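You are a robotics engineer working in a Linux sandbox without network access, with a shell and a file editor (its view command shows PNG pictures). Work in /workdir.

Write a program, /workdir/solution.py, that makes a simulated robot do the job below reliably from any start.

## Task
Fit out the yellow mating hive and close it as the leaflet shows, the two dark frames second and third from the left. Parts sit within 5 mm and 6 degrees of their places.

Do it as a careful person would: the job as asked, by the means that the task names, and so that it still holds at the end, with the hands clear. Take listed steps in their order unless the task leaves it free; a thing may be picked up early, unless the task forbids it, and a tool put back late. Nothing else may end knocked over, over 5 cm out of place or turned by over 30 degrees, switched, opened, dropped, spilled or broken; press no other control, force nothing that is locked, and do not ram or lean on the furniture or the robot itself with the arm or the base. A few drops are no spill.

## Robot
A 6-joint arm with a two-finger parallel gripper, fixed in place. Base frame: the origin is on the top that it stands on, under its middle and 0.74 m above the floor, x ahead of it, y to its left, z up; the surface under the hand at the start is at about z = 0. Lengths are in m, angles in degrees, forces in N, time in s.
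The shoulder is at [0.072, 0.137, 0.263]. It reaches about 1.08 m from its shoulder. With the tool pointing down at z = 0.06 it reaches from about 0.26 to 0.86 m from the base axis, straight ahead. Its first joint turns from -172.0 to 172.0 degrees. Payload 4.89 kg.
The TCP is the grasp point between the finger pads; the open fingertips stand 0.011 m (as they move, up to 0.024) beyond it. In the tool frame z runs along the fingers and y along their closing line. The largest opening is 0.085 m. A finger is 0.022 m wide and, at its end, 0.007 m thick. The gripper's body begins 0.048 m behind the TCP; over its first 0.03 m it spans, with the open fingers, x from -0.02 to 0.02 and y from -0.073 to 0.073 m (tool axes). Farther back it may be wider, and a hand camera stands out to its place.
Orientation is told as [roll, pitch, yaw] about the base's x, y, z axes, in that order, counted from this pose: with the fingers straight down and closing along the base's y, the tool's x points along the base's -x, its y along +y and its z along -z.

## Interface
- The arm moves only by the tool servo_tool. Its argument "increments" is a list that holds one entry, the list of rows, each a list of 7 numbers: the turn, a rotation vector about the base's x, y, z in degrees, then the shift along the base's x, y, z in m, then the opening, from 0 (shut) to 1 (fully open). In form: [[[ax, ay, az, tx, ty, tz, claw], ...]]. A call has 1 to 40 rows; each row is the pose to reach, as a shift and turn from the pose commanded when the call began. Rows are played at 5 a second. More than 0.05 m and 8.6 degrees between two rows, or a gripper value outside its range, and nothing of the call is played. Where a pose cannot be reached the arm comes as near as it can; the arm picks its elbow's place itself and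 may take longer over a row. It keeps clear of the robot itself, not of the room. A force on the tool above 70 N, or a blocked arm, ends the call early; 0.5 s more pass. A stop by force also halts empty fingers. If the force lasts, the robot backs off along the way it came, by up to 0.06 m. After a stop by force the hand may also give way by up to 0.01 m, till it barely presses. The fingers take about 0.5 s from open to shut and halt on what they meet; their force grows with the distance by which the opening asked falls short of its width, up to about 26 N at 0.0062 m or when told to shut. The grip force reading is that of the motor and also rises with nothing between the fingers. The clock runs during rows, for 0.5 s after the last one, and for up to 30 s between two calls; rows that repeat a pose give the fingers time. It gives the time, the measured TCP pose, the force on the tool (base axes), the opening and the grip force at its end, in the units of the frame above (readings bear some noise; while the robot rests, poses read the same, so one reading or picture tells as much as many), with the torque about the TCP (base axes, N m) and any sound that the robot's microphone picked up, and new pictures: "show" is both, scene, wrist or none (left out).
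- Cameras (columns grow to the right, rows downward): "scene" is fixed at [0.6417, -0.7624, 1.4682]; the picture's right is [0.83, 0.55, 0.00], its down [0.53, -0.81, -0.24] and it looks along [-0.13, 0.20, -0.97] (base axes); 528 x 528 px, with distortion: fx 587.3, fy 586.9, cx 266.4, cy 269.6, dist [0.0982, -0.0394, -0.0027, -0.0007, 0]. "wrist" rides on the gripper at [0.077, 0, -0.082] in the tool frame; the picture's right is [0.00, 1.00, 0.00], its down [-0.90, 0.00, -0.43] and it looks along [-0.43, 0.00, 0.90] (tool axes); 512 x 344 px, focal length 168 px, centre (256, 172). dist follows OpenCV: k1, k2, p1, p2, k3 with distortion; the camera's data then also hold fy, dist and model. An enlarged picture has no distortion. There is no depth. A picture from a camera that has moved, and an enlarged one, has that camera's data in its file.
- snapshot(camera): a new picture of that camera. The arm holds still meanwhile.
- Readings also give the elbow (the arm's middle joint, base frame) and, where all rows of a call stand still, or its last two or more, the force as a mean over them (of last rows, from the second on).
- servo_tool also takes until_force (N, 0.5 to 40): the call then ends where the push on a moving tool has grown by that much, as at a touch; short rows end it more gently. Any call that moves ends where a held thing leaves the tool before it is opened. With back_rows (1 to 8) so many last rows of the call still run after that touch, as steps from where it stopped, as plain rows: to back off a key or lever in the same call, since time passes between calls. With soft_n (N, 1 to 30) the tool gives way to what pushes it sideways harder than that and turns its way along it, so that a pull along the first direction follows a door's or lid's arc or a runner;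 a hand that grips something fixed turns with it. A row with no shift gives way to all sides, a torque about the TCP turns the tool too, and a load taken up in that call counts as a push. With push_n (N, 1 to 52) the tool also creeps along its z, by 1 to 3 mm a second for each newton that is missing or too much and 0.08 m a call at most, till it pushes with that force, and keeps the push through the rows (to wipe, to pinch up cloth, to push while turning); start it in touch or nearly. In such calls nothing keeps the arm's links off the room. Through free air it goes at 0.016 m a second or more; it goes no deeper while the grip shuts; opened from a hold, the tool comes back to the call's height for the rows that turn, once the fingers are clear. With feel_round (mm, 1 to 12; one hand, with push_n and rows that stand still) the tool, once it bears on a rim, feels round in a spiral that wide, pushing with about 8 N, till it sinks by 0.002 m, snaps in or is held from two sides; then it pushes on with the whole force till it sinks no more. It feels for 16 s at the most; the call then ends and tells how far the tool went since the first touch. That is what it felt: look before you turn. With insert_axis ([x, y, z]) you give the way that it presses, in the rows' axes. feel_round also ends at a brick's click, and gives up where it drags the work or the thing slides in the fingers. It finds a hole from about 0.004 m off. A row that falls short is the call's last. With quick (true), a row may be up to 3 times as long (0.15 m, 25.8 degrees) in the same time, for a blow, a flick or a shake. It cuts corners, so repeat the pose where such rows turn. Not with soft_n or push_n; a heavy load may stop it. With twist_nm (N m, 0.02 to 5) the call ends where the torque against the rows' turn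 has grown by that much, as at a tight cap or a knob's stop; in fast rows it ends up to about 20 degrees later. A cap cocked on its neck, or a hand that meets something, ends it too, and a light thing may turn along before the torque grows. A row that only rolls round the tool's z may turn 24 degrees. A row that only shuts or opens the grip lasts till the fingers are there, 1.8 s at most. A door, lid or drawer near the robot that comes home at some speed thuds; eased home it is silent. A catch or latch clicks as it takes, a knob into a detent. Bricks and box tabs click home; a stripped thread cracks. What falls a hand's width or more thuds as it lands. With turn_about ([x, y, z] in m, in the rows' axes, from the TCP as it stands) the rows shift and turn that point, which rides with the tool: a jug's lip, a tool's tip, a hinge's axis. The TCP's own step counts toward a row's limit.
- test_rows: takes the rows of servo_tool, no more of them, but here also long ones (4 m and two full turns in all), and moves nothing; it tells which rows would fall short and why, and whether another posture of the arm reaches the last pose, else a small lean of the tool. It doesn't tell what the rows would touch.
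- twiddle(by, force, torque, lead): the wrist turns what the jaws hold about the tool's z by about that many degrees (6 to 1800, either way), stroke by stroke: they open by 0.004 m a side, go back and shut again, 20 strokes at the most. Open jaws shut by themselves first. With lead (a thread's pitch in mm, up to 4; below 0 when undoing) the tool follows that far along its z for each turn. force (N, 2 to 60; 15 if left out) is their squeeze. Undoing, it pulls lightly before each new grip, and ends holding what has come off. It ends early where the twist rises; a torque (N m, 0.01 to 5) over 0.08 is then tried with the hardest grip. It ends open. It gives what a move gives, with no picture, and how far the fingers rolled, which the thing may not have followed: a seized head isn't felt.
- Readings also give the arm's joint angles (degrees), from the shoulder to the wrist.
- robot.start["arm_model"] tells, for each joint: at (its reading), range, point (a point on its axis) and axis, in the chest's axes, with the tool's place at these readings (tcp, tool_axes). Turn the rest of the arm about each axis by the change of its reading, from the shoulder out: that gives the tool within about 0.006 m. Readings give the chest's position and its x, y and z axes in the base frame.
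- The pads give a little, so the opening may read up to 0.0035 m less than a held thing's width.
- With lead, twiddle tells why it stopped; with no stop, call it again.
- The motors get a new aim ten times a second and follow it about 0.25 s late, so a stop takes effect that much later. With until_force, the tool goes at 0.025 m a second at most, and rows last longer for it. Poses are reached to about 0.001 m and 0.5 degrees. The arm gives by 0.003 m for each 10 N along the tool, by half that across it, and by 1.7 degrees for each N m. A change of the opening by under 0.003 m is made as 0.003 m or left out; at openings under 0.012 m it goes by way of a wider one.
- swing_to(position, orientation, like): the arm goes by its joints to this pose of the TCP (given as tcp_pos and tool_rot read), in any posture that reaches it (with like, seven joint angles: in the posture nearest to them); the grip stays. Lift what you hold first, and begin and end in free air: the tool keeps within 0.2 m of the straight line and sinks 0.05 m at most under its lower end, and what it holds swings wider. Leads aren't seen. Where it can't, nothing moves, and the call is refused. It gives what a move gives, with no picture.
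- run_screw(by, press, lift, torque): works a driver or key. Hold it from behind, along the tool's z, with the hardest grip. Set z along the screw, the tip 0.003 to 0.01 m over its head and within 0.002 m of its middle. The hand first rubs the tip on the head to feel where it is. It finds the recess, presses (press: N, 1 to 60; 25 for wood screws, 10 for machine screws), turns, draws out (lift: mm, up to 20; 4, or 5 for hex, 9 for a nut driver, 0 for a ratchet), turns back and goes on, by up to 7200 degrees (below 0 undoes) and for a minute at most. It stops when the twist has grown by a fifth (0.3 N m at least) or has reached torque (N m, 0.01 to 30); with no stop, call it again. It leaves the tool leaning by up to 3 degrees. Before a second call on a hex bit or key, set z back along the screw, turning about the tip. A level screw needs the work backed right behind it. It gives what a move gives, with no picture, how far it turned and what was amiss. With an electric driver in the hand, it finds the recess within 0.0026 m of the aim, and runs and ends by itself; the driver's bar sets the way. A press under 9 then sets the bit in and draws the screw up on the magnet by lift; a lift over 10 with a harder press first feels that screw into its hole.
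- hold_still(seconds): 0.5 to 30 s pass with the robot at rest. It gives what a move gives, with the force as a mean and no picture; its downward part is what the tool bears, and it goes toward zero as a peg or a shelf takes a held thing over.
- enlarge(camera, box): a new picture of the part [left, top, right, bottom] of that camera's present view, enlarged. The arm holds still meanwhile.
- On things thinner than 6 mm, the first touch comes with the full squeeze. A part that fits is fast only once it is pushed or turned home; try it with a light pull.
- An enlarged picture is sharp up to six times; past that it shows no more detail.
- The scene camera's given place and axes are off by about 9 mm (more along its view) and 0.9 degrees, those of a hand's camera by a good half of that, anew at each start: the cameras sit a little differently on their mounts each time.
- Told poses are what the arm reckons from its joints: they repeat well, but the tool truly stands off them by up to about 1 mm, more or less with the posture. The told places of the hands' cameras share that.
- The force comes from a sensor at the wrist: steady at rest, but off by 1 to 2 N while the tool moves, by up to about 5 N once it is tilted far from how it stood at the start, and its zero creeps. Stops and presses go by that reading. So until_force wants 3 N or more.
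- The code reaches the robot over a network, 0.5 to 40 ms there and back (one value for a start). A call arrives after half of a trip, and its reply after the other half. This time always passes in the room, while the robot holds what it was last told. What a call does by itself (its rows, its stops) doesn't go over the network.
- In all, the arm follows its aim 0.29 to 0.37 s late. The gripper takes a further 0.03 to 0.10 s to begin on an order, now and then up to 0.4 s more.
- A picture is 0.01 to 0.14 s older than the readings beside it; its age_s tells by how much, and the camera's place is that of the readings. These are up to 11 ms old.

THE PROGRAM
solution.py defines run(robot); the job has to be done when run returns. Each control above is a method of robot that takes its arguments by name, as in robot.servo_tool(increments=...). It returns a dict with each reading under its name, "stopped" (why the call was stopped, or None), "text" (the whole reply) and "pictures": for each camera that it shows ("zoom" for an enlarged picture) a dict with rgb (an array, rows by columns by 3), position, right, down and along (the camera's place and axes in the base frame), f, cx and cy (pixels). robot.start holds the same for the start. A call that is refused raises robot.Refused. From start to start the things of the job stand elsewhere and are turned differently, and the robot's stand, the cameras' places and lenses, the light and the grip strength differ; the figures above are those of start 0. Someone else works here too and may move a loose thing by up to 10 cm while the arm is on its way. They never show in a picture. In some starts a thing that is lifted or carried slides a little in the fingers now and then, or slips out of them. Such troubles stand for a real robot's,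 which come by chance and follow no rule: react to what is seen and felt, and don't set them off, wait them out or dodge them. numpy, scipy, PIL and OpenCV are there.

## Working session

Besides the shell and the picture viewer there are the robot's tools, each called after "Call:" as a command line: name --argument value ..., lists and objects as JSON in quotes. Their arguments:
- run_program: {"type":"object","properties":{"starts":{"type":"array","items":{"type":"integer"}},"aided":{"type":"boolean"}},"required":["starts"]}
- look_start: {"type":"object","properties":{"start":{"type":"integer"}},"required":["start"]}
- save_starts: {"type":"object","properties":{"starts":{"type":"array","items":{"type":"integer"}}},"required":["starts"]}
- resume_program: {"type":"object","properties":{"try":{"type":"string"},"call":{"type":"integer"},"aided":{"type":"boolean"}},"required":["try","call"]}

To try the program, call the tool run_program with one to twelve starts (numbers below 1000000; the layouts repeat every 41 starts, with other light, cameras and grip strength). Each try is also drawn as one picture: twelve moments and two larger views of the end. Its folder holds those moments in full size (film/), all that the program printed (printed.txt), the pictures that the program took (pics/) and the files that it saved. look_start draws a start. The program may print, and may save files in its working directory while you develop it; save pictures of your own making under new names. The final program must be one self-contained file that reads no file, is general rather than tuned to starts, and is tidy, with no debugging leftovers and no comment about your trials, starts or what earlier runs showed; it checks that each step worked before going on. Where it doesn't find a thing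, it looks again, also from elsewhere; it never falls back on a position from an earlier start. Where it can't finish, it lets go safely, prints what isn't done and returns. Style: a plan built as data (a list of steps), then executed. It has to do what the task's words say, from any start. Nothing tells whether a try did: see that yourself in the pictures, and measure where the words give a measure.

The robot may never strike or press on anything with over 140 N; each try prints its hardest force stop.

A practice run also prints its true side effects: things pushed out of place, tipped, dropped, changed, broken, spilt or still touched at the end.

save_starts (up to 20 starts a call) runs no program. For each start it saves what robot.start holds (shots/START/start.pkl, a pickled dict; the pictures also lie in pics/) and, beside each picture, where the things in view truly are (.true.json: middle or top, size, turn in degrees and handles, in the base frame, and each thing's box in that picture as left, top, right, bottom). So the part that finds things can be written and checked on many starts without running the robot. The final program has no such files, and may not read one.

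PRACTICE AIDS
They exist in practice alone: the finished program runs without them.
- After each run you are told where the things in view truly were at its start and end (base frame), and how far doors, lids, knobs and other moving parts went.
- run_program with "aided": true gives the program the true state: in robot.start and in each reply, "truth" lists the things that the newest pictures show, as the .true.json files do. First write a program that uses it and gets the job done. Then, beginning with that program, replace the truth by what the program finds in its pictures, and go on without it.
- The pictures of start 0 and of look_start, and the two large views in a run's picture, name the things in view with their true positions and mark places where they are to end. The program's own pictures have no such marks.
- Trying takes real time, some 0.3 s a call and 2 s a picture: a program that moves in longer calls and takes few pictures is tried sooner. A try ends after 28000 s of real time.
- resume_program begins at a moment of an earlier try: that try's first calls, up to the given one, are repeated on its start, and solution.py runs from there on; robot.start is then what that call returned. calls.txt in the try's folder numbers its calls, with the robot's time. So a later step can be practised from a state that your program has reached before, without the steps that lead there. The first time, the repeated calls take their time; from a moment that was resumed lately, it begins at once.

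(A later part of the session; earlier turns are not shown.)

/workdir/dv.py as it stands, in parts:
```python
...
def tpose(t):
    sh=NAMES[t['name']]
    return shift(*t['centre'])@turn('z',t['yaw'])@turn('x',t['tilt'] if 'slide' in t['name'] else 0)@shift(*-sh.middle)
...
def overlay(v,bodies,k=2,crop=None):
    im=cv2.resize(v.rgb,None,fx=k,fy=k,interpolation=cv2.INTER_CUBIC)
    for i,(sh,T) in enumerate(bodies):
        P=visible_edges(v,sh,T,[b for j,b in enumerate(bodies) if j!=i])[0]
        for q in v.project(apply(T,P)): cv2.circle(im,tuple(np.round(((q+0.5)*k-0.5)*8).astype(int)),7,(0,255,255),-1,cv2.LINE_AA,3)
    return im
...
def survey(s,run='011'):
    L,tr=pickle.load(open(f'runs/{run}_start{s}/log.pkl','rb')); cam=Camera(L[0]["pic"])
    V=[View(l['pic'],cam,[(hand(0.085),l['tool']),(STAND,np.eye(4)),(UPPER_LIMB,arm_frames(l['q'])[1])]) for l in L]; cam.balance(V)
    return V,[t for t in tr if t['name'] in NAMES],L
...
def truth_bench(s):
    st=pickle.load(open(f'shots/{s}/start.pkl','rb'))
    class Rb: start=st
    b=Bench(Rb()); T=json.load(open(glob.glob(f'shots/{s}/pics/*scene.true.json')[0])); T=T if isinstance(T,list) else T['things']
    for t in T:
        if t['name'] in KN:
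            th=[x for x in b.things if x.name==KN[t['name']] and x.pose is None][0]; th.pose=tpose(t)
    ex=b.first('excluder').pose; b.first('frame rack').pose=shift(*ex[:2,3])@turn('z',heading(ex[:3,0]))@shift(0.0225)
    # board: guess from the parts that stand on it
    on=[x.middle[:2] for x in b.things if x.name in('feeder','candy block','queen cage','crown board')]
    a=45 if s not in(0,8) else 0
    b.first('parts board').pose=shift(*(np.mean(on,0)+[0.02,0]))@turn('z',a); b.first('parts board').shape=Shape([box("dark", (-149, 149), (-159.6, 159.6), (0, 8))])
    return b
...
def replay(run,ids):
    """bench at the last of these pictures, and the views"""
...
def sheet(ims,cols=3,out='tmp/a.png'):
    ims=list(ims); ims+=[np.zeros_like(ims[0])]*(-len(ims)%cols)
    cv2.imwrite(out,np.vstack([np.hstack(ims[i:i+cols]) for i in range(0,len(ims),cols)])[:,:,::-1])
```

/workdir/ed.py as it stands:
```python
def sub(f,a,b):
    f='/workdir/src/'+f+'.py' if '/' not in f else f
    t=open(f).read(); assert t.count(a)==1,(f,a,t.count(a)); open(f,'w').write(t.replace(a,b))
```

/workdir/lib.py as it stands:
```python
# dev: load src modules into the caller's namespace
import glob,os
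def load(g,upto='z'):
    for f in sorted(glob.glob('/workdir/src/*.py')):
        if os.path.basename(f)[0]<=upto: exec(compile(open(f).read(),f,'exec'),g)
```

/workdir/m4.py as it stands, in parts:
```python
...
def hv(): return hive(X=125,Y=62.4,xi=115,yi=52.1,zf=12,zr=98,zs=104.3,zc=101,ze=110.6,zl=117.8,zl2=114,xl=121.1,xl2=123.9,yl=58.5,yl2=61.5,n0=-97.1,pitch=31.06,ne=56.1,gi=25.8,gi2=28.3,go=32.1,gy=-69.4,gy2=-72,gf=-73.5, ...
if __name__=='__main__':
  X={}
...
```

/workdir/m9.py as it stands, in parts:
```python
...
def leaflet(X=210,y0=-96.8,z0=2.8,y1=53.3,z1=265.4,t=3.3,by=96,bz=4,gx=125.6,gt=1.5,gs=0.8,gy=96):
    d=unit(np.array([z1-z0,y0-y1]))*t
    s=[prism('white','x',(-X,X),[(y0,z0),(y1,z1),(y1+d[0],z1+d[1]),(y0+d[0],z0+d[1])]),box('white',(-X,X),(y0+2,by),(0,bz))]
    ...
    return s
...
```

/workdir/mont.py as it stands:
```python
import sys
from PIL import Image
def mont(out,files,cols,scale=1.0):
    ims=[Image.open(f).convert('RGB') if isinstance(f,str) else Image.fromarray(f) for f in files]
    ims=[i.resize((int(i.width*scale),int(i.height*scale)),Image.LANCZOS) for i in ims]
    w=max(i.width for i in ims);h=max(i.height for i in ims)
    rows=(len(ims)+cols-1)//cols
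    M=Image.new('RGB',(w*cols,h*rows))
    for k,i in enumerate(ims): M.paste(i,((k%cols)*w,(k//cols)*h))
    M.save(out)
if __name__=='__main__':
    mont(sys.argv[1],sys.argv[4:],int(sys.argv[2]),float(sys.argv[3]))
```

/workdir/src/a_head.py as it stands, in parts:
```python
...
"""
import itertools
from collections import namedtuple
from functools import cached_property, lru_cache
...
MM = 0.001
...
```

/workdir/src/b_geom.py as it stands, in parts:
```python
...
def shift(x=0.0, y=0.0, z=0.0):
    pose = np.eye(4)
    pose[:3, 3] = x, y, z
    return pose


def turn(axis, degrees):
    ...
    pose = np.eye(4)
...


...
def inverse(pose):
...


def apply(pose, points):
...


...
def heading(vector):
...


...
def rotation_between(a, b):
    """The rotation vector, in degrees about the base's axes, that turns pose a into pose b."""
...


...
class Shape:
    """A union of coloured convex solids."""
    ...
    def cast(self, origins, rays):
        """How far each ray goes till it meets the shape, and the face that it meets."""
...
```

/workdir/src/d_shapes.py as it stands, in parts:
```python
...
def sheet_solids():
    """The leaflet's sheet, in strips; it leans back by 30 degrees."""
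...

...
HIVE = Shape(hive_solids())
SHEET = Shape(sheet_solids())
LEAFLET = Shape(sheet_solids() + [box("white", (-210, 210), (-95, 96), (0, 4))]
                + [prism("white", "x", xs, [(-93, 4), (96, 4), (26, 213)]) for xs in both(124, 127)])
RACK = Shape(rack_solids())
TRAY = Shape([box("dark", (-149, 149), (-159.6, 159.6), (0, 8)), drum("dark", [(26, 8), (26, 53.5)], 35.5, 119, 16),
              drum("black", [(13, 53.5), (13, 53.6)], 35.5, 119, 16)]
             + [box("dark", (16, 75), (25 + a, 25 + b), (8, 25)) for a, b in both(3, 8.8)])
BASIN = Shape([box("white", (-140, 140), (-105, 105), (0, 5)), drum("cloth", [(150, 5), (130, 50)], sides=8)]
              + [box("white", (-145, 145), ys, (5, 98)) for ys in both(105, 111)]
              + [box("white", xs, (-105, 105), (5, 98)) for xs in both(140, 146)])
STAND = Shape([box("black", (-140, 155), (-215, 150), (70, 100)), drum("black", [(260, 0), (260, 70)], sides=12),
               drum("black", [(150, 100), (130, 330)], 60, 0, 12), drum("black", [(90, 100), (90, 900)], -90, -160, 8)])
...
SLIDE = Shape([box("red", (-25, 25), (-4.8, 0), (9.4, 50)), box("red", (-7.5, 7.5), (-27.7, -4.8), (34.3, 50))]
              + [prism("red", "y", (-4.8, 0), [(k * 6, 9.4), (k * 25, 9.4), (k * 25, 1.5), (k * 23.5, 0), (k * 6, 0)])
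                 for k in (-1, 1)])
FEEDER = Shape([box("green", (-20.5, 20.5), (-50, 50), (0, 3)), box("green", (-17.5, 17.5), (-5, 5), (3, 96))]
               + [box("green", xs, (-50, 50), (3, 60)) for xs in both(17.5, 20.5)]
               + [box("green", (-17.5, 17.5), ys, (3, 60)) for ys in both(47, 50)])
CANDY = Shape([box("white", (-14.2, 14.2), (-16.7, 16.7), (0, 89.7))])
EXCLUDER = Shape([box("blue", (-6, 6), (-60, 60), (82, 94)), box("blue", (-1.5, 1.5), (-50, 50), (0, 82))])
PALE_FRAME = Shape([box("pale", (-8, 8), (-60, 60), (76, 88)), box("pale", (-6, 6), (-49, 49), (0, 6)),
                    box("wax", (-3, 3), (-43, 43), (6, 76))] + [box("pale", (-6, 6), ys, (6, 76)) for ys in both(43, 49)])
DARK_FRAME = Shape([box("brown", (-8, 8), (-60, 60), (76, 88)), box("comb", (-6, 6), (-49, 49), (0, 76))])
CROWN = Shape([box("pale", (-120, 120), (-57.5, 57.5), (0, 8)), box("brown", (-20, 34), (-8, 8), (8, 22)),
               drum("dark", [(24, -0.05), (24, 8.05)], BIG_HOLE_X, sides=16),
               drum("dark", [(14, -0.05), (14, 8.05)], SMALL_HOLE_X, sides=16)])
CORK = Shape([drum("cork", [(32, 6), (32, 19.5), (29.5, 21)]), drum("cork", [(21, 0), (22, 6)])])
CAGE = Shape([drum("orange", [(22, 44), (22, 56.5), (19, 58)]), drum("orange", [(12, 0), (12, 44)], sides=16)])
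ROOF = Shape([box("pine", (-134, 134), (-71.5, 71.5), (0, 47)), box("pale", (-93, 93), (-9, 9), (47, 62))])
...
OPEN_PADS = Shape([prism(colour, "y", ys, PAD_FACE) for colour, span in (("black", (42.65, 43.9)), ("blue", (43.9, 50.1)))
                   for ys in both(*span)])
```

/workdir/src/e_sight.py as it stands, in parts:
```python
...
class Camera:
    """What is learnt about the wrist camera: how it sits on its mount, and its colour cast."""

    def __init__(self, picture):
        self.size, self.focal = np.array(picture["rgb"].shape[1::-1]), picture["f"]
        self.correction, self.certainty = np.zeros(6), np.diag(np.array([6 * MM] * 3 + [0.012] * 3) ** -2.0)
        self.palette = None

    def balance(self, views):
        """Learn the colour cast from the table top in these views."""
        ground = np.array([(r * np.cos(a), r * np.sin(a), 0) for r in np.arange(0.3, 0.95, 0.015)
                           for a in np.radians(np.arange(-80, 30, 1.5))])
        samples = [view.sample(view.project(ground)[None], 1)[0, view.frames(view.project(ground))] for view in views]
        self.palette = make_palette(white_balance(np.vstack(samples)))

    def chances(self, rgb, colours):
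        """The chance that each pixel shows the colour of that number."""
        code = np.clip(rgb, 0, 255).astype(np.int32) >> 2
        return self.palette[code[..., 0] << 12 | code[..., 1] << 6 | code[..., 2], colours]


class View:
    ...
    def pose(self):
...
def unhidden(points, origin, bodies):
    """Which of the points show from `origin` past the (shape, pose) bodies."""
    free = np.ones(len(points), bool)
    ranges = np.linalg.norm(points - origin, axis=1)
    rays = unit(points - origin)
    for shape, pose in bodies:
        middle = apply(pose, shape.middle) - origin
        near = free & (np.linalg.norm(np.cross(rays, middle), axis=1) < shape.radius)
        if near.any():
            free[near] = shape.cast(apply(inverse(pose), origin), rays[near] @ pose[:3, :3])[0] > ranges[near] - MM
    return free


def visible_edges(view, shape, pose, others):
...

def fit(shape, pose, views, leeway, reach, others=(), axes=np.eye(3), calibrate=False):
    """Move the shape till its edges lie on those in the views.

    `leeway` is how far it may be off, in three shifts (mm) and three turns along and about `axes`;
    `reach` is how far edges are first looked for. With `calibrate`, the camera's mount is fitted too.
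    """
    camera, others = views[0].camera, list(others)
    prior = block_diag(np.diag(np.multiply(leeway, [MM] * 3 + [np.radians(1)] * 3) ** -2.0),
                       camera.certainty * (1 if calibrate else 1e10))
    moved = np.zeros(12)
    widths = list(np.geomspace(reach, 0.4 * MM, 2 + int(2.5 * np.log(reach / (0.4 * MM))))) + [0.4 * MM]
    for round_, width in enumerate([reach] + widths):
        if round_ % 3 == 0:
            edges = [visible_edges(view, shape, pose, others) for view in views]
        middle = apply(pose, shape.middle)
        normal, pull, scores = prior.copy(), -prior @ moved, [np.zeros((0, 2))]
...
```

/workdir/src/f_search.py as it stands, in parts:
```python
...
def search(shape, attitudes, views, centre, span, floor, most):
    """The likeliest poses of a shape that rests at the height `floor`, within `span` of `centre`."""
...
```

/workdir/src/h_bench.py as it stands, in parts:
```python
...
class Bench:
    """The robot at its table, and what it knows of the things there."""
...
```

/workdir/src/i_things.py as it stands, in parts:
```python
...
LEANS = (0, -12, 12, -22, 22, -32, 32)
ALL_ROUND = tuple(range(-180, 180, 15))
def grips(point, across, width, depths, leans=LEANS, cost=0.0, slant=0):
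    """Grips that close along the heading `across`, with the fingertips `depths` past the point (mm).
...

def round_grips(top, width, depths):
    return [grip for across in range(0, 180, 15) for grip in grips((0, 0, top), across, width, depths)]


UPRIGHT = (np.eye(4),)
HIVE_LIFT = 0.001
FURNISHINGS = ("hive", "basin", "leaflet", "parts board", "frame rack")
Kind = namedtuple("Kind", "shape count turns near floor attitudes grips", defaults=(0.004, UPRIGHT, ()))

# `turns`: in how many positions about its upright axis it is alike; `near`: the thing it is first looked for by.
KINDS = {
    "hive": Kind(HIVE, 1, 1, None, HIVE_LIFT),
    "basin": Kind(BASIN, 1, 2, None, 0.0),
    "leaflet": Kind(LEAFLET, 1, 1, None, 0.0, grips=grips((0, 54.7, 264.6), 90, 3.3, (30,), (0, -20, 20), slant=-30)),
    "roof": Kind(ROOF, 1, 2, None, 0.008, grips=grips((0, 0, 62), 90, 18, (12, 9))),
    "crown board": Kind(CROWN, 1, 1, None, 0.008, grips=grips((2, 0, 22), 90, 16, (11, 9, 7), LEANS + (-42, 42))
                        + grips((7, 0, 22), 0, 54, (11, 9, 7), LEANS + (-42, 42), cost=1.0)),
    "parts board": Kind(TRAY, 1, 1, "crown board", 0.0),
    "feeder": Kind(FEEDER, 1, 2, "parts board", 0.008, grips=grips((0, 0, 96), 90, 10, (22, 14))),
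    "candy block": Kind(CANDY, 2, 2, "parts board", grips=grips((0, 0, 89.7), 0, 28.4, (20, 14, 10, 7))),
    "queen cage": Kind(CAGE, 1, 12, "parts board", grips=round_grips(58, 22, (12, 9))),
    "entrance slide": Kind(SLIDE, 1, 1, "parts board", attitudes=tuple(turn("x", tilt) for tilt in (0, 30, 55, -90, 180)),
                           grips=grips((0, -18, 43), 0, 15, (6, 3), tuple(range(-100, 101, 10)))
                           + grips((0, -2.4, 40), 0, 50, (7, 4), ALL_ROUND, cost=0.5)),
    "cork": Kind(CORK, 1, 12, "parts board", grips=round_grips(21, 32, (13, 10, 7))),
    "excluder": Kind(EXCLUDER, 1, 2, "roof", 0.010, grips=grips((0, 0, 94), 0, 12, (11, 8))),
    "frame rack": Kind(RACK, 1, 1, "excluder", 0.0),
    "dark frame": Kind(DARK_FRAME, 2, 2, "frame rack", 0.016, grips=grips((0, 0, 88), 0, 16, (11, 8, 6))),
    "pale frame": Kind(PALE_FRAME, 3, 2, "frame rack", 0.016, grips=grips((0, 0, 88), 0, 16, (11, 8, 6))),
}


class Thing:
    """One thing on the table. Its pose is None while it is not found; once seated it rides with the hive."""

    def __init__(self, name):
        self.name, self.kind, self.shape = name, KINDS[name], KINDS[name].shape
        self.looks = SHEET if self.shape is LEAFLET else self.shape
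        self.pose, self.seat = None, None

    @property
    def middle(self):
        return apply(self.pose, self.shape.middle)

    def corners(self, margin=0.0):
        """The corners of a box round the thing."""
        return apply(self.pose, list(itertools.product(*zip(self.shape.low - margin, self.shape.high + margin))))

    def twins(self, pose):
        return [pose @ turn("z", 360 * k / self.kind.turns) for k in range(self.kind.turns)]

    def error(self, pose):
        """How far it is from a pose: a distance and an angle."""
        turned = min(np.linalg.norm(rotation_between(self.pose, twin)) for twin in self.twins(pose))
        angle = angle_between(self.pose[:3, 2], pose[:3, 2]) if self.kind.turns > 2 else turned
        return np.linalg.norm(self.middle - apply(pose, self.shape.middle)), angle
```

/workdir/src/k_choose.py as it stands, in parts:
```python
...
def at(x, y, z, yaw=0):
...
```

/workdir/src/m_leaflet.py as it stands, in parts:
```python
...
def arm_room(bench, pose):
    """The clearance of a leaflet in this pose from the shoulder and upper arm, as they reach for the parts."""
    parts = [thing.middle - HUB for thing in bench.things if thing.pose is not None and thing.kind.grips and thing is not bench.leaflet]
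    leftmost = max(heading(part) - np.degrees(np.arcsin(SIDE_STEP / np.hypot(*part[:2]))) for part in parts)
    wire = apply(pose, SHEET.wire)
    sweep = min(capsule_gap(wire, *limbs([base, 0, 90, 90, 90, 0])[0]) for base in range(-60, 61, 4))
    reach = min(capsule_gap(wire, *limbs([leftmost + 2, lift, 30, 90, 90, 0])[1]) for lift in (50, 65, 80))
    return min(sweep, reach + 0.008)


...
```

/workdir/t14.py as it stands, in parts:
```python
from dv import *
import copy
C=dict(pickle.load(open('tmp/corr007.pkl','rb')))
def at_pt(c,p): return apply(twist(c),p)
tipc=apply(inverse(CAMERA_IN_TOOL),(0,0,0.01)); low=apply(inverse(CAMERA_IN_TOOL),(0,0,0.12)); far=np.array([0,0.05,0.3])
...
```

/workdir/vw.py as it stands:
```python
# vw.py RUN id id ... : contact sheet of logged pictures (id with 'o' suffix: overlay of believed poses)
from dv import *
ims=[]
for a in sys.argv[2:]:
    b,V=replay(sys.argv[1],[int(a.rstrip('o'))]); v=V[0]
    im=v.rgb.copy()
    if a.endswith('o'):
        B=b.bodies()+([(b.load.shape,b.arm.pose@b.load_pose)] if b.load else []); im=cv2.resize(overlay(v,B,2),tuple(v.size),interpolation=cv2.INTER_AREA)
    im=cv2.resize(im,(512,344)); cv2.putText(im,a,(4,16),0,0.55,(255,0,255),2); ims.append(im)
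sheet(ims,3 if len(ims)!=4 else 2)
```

```bash
cd /workdir; for r in 013_start24 014_start24 015_start0 015_start13; do grep -E ' recognise ' runs/$r/log.txt | python3 -c "
import sys,re,collections
d=collections.defaultdict(list)
for l in sys.stdin:
    m=re.search(r'recognise (.*?) (\[.*?\]) (\w+) q \[(.*?)\]',l); n=len(eval(m[2])); q=[float(x) for x in m[4].split()]
    d[m[1]].append('%d:%.2f'%(n,max(q+[0])))
print('$r')
for k,v in d.items(): print('  ',k,*v[:14])
"; done; grep -E ' load ' runs/013_start24/log.txt runs/014_start24/log.txt runs/015_start0/log.txt | sed 's/  */ /g' | cut -d' ' -f5- | cut -c1-150
```

```text
013_start24
   hive 8:0.38 4:0.38 2:0.52 2:0.54 2:0.55 2:0.56 2:0.47 2:0.48 2:0.45 2:0.41 2:0.42 2:0.44 2:0.40 2:0.13
   basin 8:0.14
   leaflet 8:0.53
   roof 8:0.70 3:0.67
   crown board 8:0.57 3:0.64 2:0.66 1:0.65 2:0.12 3:0.11 3:0.13 4:0.19 2:0.08 3:0.16 3:0.14 4:0.16 2:0.16 3:0.12
   parts board 8:0.55 3:0.61
   feeder 8:0.63 3:0.60 2:0.67 1:0.67
   candy block 8:0.80 8:0.74 3:0.80 3:0.66 2:0.44 1:0.65 2:0.67 1:0.78
   queen cage 8:0.60 3:0.68
   entrance slide 8:0.52 3:0.60 3:0.54 1:0.48
   cork 8:0.74 3:0.61
   excluder 8:0.47 3:0.60 2:0.62 1:0.77
   frame rack 8:0.30 3:0.31
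   pale frame 3:0.49 3:0.46 3:0.43 2:0.51 1:0.64 2:0.44 1:0.63 2:0.45 1:0.63
   dark frame 3:0.36 3:0.26 2:0.19 3:0.27 3:0.19 3:0.30 3:0.28 1:0.57 2:0.27 1:0.58
014_start24
   crown board 2:0.70 1:0.64 2:0.51 2:0.46
   hive 2:0.34 2:0.32 2:0.31 2:0.28 2:0.31 2:0.33 2:0.30 2:0.29
   cork 2:0.58 1:0.54 2:0.00 3:0.24 3:0.19 4:0.31 4:0.07 2:0.12 3:0.14 3:0.28 3:0.10 4:0.31 4:0.08 2:0.09
015_start0
   hive 8:0.30 4:0.30 2:0.48 2:0.55 2:0.48 2:0.60 2:0.46 2:0.62 2:0.55 2:0.52 2:0.51 2:0.52 2:0.51 2:0.52
   basin 8:0.34
   leaflet 8:0.23 16:0.25
   roof 8:0.49 3:0.65
   crown board 8:0.61 3:0.73
   parts board 8:0.40 3:0.61
   feeder 8:0.63 3:0.55 2:0.72 1:0.79
   candy block 8:0.79 8:0.78 3:0.70 3:0.61 2:0.55 1:0.73 2:0.69 1:0.83 2:0.61 1:0.82
   queen cage 8:0.64 3:0.66
   entrance slide 8:0.68 3:0.69 3:0.75 1:0.78 3:0.63 1:0.68
   cork 8:0.58 3:0.68
   excluder 8:0.46 3:0.56 2:0.59 1:0.72
   frame rack 8:0.15 8:0.31 3:0.21 3:0.16 3:0.16
   pale frame 3:0.53 3:0.42 3:0.34
   dark frame 3:0.39 3:0.35
015_start13
   hive 8:0.36 4:0.42 2:0.46 2:0.45 2:0.54 2:0.48 2:0.52
   basin 8:0.34
   leaflet 8:0.48 2:0.49 2:0.53
   roof 8:0.74 3:0.65
   crown board 8:0.51 3:0.63
   parts board 8:0.34 3:0.58
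   feeder 8:0.59 3:0.55
   candy block 8:0.60 8:0.59 3:0.79 3:0.65
   queen cage 8:0.66 3:0.55
   entrance slide 8:0.59 3:0.72 3:0.70 3:0.72 3:0.66 3:0.66 3:0.70
   cork 8:0.63 3:0.64
   excluder 8:0.58 3:0.52
   frame rack 8:0.55 3:0.43
   pale frame 3:0.47 3:0.43 3:0.41
   dark frame 3:0.35 3:0.33
load entrance slide [22, 23] q [0.41 0.41] moved [-1.6 0.3 1.3] [0.1 -3.8 -0.1] err[-0.2 0.1 -1.0] dyaw 0.5 tilt 4.0/4.0
load feeder [28, 29] q [0.69] moved [0.8 0.5 -0.2] [0.1 -0.2 0.0] err[-0.5 1.2 0.0] dyaw 0.3 tilt 0.5/0.0
load candy block [34, 35] q [0.68] moved [-0.9 0.8 1.8] [-0.3 0.6 0.0] err[-0.3 1.7 -1.2] dyaw -0.7 tilt 1.1/1.0
load candy block [40, 41] q [0.78] moved [-0.6 0.2 0.4] [0.1 -0.4 -0.0] err[-0.7 1.0 -1.5] dyaw 0.4 tilt 0.6/1.0
load excluder [48, 49] q [0.70] moved [-0.5 0.2 -0.3] [0.3 0.1 -0.1] err[-0.8 0.2 -0.0] dyaw -0.4 tilt 0.7/1.0
load dark frame [66, 67] q [0.41 0.41] moved [-0.3 0.7 0.0] [-0.7 -0.5 -0.1] err[0.8 0.9 -2.0] dyaw -0.0 tilt 0.7/1.0
load dark frame [72, 73] q [0.35 0.35] moved [-1.0 0.8 0.5] [-0.3 -0.4 -0.1] err[-0.7 0.8 -0.6] dyaw 0.2 tilt 0.7/0.0
load pale frame [78, 79] q [0.63] moved [-0.7 0.5 -0.2] [-0.0 0.2 -0.1] err[-0.3 0.5 -0.8] dyaw -0.2 tilt 0.3/0.0
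load pale frame [84, 85] q [0.55 0.55] moved [0.1 0.7 1.5] [0.1 0.1 -0.0] err[-1.0 1.0 -0.3] dyaw 0.3 tilt 0.1/0.0
load pale frame [90, 91] q [0.59 0.59] moved [-0.9 -0.1 1.3] [0.6 0.2 -0.0] err[-0.6 0.8 0.1] dyaw 0.5 tilt 0.9/1.0
load crown board [96, 97] q [0.54 0.54] moved [-0.0 0.4 0.0] [-0.0 -0.3 0.1] err[-1.0 1.1 0.3] dyaw 0.3 tilt 0.4/0.0
load crown board [3, 4] q [0.56 0.56] moved [0.5 0.5 0.3] [0.0 -0.2 -0.0] err[-0.2 2.0 0.0] dyaw -0.3 tilt 0.5/0.0
load cork [9, 10] q [0.39 0.35] moved [1.3 -0.3 0.2] [-0.3 0.4 -0.0] err[-0.7 1.4 -1.1] dyaw 0.0 tilt 0.7/1.0
load entrance slide [30, 31] q [0.78] moved [1.9 1.7 5.1] [-0.1 3.8 -0.2] err[1.2 1.0 -0.3] dyaw 0.2 tilt 4.2/4.0
load entrance slide [36, 37] q [0.43 0.47] moved [0.4 1.1 2.8] [0.1 -0.8 0.0] err[1.0 1.1 -0.5] dyaw 0.2 tilt 1.2/1.0
load feeder [42, 43] q [0.73] moved [-1.2 0.3 -0.3] [0.1 -0.3 -0.2] err[1.1 -0.4 -1.1] dyaw -0.4 tilt 0.4/1.0
load candy block [48, 49] q [0.81] moved [-0.3 1.2 1.0] [-0.0 0.6 0.3] err[1.7 -1.0 -3.1] dyaw -0.2 tilt 0.8/0.0
load candy block [59, 60] q [0.82] moved [-0.4 1.0 0.4] [0.4 0.2 0.0] err[1.0 -0.7 -2.7] dyaw -0.8 tilt 0.6/1.0
load excluder [65, 66] q [0.83] moved [-3.1 0.7 2.4] [0.6 -3.1 -0.5] err[0.8 -2.0 -3.9] dyaw 0.7 tilt 2.9/1.0
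load excluder [67, 68] q [0.81] moved [-1.1 0.1 1.1] [0.1 -1.6 -0.2] err[0.3 -2.3 -5.3] dyaw 1.0 tilt 1.4/4.0
load excluder [69, 70] q [0.75] moved [-0.3 -0.1 0.3] [-0.2 -0.2 -0.1] err[0.2 -2.5 -5.8] dyaw 1.0 tilt 0.1/5.0
load excluder [71, 72] q [0.74] moved [0.1 0.1 0.2] [-0.1 -0.0 -0.0] err[0.4 -2.5 -6.5] dyaw 1.0 tilt 0.3/5.0
load excluder [73, 74] q [0.70] moved [0.7 0.3 -0.5] [-0.7 0.7 -0.1] err[1.1 -2.1 -6.2] dyaw 0.9 tilt 1.0/5.0
load excluder [75, 76] q [0.74] moved [0.1 0.7 -0.1] [-0.3 0.3 -0.1] err[1.6 -1.8 -5.6] dyaw 0.9 tilt 0.7/4.0
load excluder [77] q [0.72] moved [0.2 -0.1 -0.0] [-0.2 0.2 -0.1] err[1.6 -1.9 -5.5] dyaw 1.1 tilt 0.3/5.0
load excluder [78] q [0.75] moved [-0.4 0.2 -0.1] [-0.1 -0.8 -0.2] err[1.5 -3.1 -5.1] dyaw 1.3 tilt 0.7/5.0
load excluder [79] q [0.74] moved [0.1 0.2 -0.1] [-0.0 0.7 0.1] err[1.9 -2.2 -5.8] dyaw 0.2 tilt 1.2/6.0
load excluder [80] q [0.76] moved [0.6 -0.1 -0.0] [-0.0 0.6 0.0] err[1.9 -2.4 -5.3] dyaw 0.1 tilt 1.1/6.0
load excluder [81] q [0.75] moved [-0.0 -0.0 -0.2] [-0.1 -0.2 -0.1] err[2.2 -2.2 -5.2] dyaw 1.1 tilt 0.9/4.0
load excluder [82] q [0.75] moved [-0.2 -0.1 0.1] [0.1 -0.1 0.0] err[2.0 -2.4 -4.6] dyaw 1.2 tilt 0.7/5.0
```

```bash
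cd /workdir; python vw.py 015_start0 65 65o 69 69o; python - <<'E'
import cv2
im=cv2.imread('/workdir/tmp/a.png'); cv2.imwrite('/workdir/tmp/a.png',cv2.resize(im,None,fx=1.4,fy=1.4,interpolation=cv2.INTER_CUBIC))
E
```

```text
(no output)
```

View /workdir/tmp/a.png

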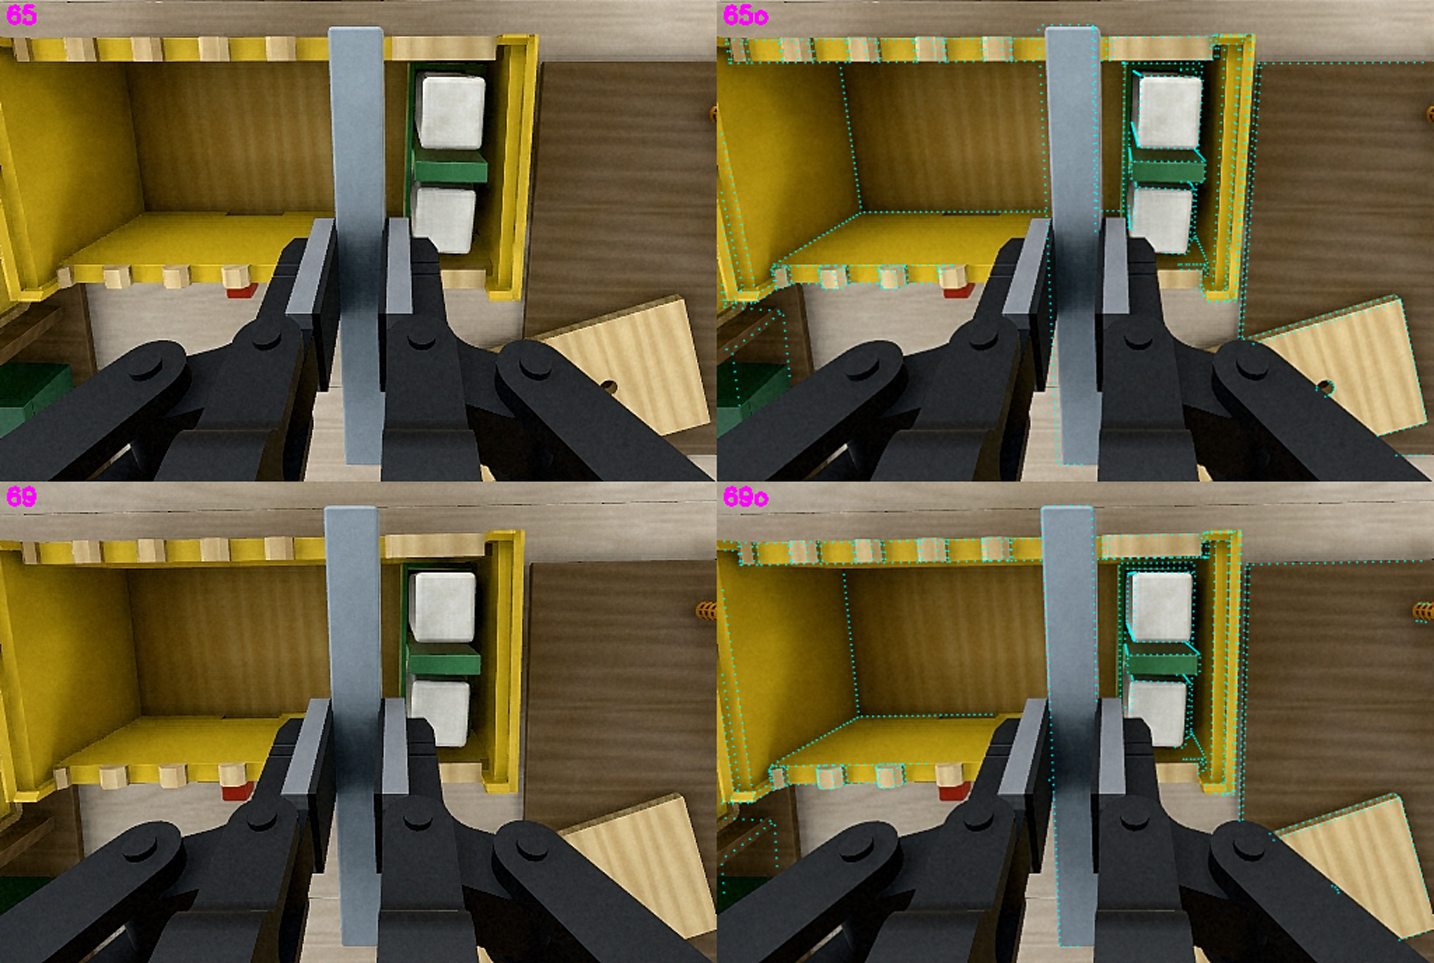

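```bash
cd /workdir; cp -r src /tmp/src_bak1; python - <<'E'
from ed import sub
sub('a_head','import itertools\n','import copy\nimport itertools\n')
# fit about a frame
sub('e_sight','''def fit(shape, pose, views, leeway, reach, others=(), axes=np.eye(3), calibrate=False):
    """Move the shape till its edges lie on those in the views.

    `leeway` is how far it may be off, in three shifts (mm) and three turns along and about `axes`;
    `reach` is how far edges are first looked for. With `calibrate`, the camera's mount is fitted too.
    """
    camera, others = views[0].camera, list(others)
''','''def fit(shape, pose, views, leeway, reach, others=(), pivot=None, calibrate=False):
    """Move the shape till its edges lie on those in the views.

    `leeway` is how far it may be off, in three shifts (mm) and three turns along and about the axes
    of `pivot`; `reach` is how far edges are first looked for. With `calibrate`, the camera's mount
    is fitted too.
    """
    camera, others = views[0].camera, list(others)
    pivot = shift(*apply(pose, shape.middle)) if pivot is None else pivot
    axes, hinge = pivot[:3, :3], apply(inverse(pose), pivot[:3, 3])
''')
sub('e_sight','middle = apply(pose, shape.middle)\n        normal','middle = apply(pose, hinge)\n        normal')
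sub('e_sight','''        self.correction, self.certainty = np.zeros(6), np.diag(np.array([6 * MM] * 3 + [0.012] * 3) ** -2.0)
        self.palette = None
''','''        self.correction, self.certainty, self.palette = np.zeros(6), self.AS_MOUNTED, None
''')
sub('e_sight','''colour cast."""

    def __init__(self, picture):''','''colour cast."""

    AS_MOUNTED = np.diag(np.array([6 * MM] * 3 + [0.008] * 3) ** -2.0)

    def __init__(self, picture):''')
sub('d_shapes','SHEET = Shape(sheet_solids())\n','')
sub('m_leaflet','wire = apply(pose, SHEET.wire)','wire = apply(pose, LEAFLET.wire)')
sub('i_things','''        self.looks = SHEET if self.shape is LEAFLET else self.shape
        self.pose, self.seat = None, None''','''        self.looks, self.pose, self.seat = self.shape, None, None''')
E
python - <<'E'
import re
t=open('/workdir/src/i_things.py').read()
a=t.index('def round_grips'); b=t.index('class Thing')
t=t[:a]+'''def round_grips(top, width, depths):
    return [grip for across in range(0, 180, 15) for grip in grips((0, 0, top), across, width, depths)]


def bar_grips(top, width):
    """Grips on a frame's top bar; those from which the camera sees the frame's foot cost least."""
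    return [grip._replace(cost=grip.cost + (grip.pose[2, 0] > -0.15)) for grip in grips((0, 0, top), 0, width, (11, 8, 6))]


HANDLE_LEANS = LEANS + (-42, 42)
SLIDE_GRIPS = (grips((0, -18, 43), 0, 15, (6, 3), range(-100, 101, 10))
               + [grip for z in (40, 47, 28) for grip in grips((0, -2.4, z), 0, 50, (7, 4), ALL_ROUND, cost=0.5)])
UPRIGHT = (np.eye(4),)
HIVE_LIFT = 0.001
FURNISHINGS = ("hive", "basin", "leaflet", "parts board", "frame rack")
HANGING = ("excluder", "pale frame", "dark frame")

# `turns`: in how many positions about its upright axis it is alike; `plain`: the quality of a good match;
# `near`: the thing it is first looked for by; `floor`: the height it is likely to rest at.
Kind = namedtuple("Kind", "shape count turns plain near floor grips attitudes", defaults=((), UPRIGHT))
KINDS = {
    "hive": Kind(HIVE, 1, 1, 0.36, None, HIVE_LIFT),
    "basin": Kind(BASIN, 1, 2, 0.3, None, 0.0),
    "leaflet": Kind(LEAFLET, 1, 1, 0.48, None, 0.0, grips((0, 54.7, 264.6), 90, 3.3, (30,), (0, -20, 20), slant=-30)),
    "roof": Kind(ROOF, 1, 2, 0.6, None, 0.008, grips((0, 0, 62), 90, 18, (13, 11, 9))),
    "crown board": Kind(CROWN, 1, 1, 0.55, None, 0.008, grips((2, 0, 22), 90, 16, (12, 10, 8), HANDLE_LEANS)
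                        + grips((7, 0, 22), 0, 54, (12, 10, 8), HANDLE_LEANS, cost=1.0)),
    "parts board": Kind(TRAY, 1, 1, 0.45, "crown board", 0.0),
    "feeder": Kind(FEEDER, 1, 2, 0.58, "parts board", 0.008, grips((0, 0, 96), 90, 10, (22, 14))),
    "candy block": Kind(CANDY, 2, 2, 0.62, "parts board", 0.006, grips((0, 0, 89.7), 0, 28.4, (20, 14, 10, 7))),
    "queen cage": Kind(CAGE, 1, 12, 0.6, "parts board", 0.006, round_grips(58, 22, (12, 9))),
    "entrance slide": Kind(SLIDE, 1, 1, 0.6, "parts board", 0.006, SLIDE_GRIPS,
                           tuple(turn("x", tilt) for tilt in (0, 30, 55, -90, 180))),
    "cork": Kind(CORK, 1, 12, 0.6, "parts board", 0.006, round_grips(21, 32, (13, 10, 7))),
    "excluder": Kind(EXCLUDER, 1, 2, 0.52, "roof", 0.010, bar_grips(94, 12)),
    "frame rack": Kind(RACK, 1, 1, 0.35, "excluder", 0.0),
    "pale frame": Kind(PALE_FRAME, 3, 2, 0.44, "frame rack", 0.016, bar_grips(88, 16)),
    "dark frame": Kind(DARK_FRAME, 2, 2, 0.32, "frame rack", 0.016, bar_grips(88, 16)),
}


'''+t[b:]
open('/workdir/src/i_things.py','w').write(t)
E
cat > t15.py <<'E'
# leaflet, basin, rack etc. in the survey views
from dv import *
import copy
def benches():
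    for s in (0,1,10,13,15,18,20,24):
        V,tr,L=survey(s); st=pickle.load(open(f'shots/{s}/start.pkl','rb'))
        class Rb: start=st
        b=Bench(Rb()); b.camera=V[0].camera; b.wide_views=V[:8]; yield f'011_{s}',b,tr
    for run in ('013_start24','015_start0','015_start13'):
        b,V=replay(run,list(range(8))); b.wide_views=V; b.camera.correction=np.zeros(6); b.camera.balance(V)
        yield run,b,[t for ts in V[-1].truth.values() for t in ts]
if __name__=='__main__':
  for tag,b,tr in benches():
    V=b.wide_views; t0=time.time()
    bl=copy.copy(V[0]); bl.rgb=np.median([v.rgb for v in V],axis=0); bl.blurs={}; T0=bl.foreground[0][1]; bl.foreground=[(STAND,np.eye(4))]
    for reach in (0.008,0.003):
        b.camera.certainty=Camera.AS_MOUNTED; q=fit(OPEN_PADS,T0,[bl],[0.05]*6,reach,calibrate=True).quality
    G=search(LEAFLET,UPRIGHT,V,(0.5,0),0.65,0,6); T=[tpose(t) for t in tr if 'leaflet' in t['name']][0]
    M=[fit(LEAFLET,g,V,(20,20,.3,.2,.2,8),0.02) for g in G[:4]]
    print(tag,len(V),'pads %.2f'%q,np.round(b.camera.correction[:3]*1e3,1),*['%.2f(%.0f,%.0f)'%(m.quality,np.linalg.norm((m.pose-T)[:2,3])*1e3,np.linalg.norm(rotation_between(m.pose,T))) for m in M],'%.0fs'%(time.time()-t0),flush=True)
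E
time python t15.py
```

```text
011_0 8 pads 0.51 [8.1 1.9 4.6] 0.50(3,0) 0.26(3,180) 0.13(666,51) 0.20(158,4) 2s
011_1 8 pads 0.57 [-4.1 -0.9  1.1] 0.26(61,173) 0.19(56,9) 0.19(110,0) 0.11(140,138) 1sTraceback (most recent call last):
  File "/workdir/t15.py", line 18, in <module>
    G=search(LEAFLET,UPRIGHT,V,(0.5,0),0.65,0,6); T=[tpose(t) for t in tr if 'leaflet' in t['name']][0]
                                                    ~~~~~~~~~~~~~~~~~~~~~~~~~~~~~~~~~~~~~~~~~~~~~~~~^^^
IndexError: list index out of range

real	0m6.602s
user	0m8.320s
sys	0m0.200s
```

```bash
cd /workdir; sed -i "s/T=\[tpose(t) for t in tr if 'leaflet' in t\['name'\]\]\[0\]/T=truth_bench(int(re.split('_|start',tag)[-1])).leaflet.pose/" t15.py; time python t15.py; python - <<'E'
from dv import *
V,tr,L=survey(1); T=truth_bench(1).leaflet.pose
sheet([cv2.resize(overlay(v,[(LEAFLET,T)],1),(400,269)) for v in V[:8]],4)
E
```

```text
011_0 8 pads 0.51 [8.1 1.9 4.6] 0.50(3,0) 0.26(3,180) 0.13(666,51) 0.20(158,4) 2s
011_1 8 pads 0.57 [-4.1 -0.9  1.1] 0.26(61,173) 0.19(56,9) 0.19(110,0) 0.11(140,138) 1sTraceback (most recent call last):
  File "/workdir/t15.py", line 20, in <module>
    print(tag,len(V),'pads %.2f'%q,np.round(b.camera.correction[:3]*1e3,1),*['%.2f(%.0f,%.0f)'%(m.quality,np.linalg.norm((m.pose-T)[:2,3])*1e3,np.linalg.norm(rotation_between(m.pose,T))) for m in M],'%.0fs'%(time.time()-t0),flush=True)
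                                                                                                                          ~~~~~~^~
TypeError: unsupported operand type(s) for -: 'float' and 'NoneType'

real	0m6.925s
user	0m8.890s
sys	0m0.223s
```

```bash
cd /workdir; sed -i "s/T=truth_bench(int(re.split('_|start',tag)\[-1\])).leaflet.pose/T=truth_bench(int(re.split('_|start',tag)[-1])).leaflet.pose; T=T if T is not None else ([tpose(t) for t in tr if 'leaflet' in t['name']]+[G[0]])[0]/" t15.py; time python t15.py
```

```text
011_0 8 pads 0.51 [8.1 1.9 4.6] 0.50(3,0) 0.26(3,180) 0.13(666,51) 0.20(158,4) 1s
011_1 8 pads 0.57 [-4.1 -0.9  1.1] 0.26(61,173) 0.19(56,9) 0.19(110,0) 0.11(140,138) 1s
011_10 8 pads 0.35 [-2.2 -1.7 -6.6] 0.61(6,2) 0.11(265,137) 0.16(169,176) 0.10(279,54) 1s
011_13 8 pads 0.47 [1.4 0.1 1.7] 0.26(8,1) 0.14(381,180) 0.14(261,114) 0.14(334,119) 1s
011_15 8 pads 0.44 [ 2.3 -3.6  6.8] 0.13(20,2) 0.46(263,71) 0.25(251,111) 0.15(39,175) 1s
011_18 8 pads 0.50 [ 3.2  1.6 -4.8] 0.44(2,1) 0.20(49,166) 0.08(49,153) 0.10(67,30) 1s
011_20 8 pads 0.50 [1.8 2.2 3.9] 0.42(3,0) 0.17(40,180) 0.17(60,171) 0.06(92,148) 1s
011_24 8 pads 0.36 [ 1.7 -1.1 -5.9] 0.21(9,3) 0.15(204,119) 0.21(95,2) 0.22(83,177) 1s
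013_start24 8 pads 0.35 [ 1.8 -0.8 -5.8] 0.14(11,3) 0.15(533,80) 0.21(483,177) 0.16(538,135) 1s
015_start0 8 pads 0.51 [8.1 2.  4.3] 0.49(3,0) 0.25(5,180) 0.17(150,180) 0.24(174,3) 1s
015_start13 8 pads 0.47 [-0.3  1.1  2.2] 0.16(13,3) 0.15(422,70) 0.16(200,78) 0.26(376,176) 1s
real	0m22.426s
user	0m29.164s
sys	0m0.312s
```

View /workdir/tmp/a.png

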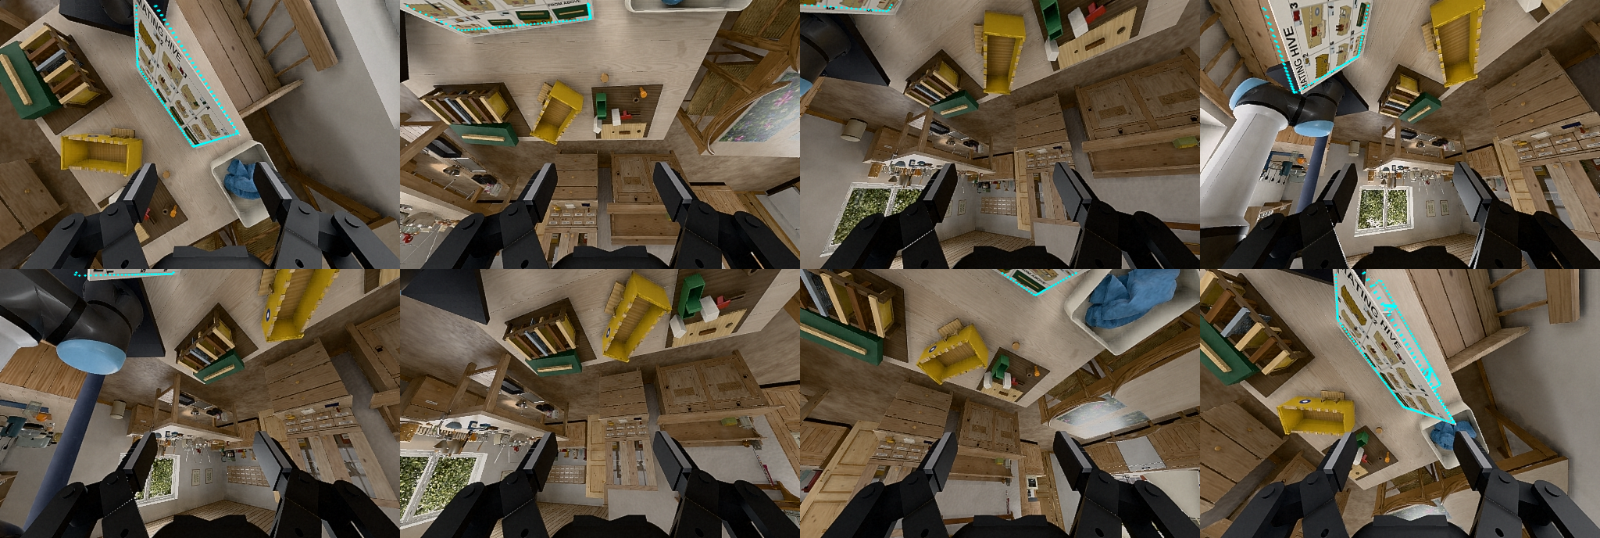

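```bash
cd /workdir; python - <<'E'
from t15 import *
ims=[]
for tag,b,tr in benches():
    if tag not in ('013_start24','015_start13','011_15','015_start0'): continue
    V=b.wide_views; T=truth_bench(int(re.split('_|start',tag)[-1])).leaflet.pose
    if T is None: T=[tpose(t) for t in tr if 'leaflet' in t['name']][0]
    n=[len(visible_edges(v,LEAFLET,T,[])[0]) for v in V]
    for i in np.argsort(n)[::-1][:3]: ims.append(overlay(V[i],[(LEAFLET,T)],1))
sheet(ims,3)
E
```

```text
Traceback (most recent call last):
  File "<stdin>", line 6, in <module>
IndexError: list index out of range
```

```bash
cd /workdir; python - <<'E'
from t15 import *
ims=[]
for tag,b,tr in benches():
    if tag not in ('013_start24','015_start13','011_15','015_start0'): continue
    V=b.wide_views; T=truth_bench(int(re.split('_|start',tag)[-1])).leaflet.pose
    if T is None: T=([tpose(t) for t in tr if 'leaflet' in t['name']]+[search(LEAFLET,UPRIGHT,V,(0.5,0),0.65,0,6)[0]])[0]
    n=[len(visible_edges(v,LEAFLET,T,[])[0]) for v in V]; print(tag,T[:2,3],heading(T[:3,0]))
    for i in np.argsort(n)[::-1][:3]: ims.append(overlay(V[i],[(LEAFLET,T)],1))
sheet(ims,3)
E
```

```text
011_15 [0.44  0.564] 112.0
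013_start24 [-0.136  0.6  ] 48.00000000000001
015_start0 [0.421 0.024] -12.0
015_start13 [0.068 0.612] 40.0
```

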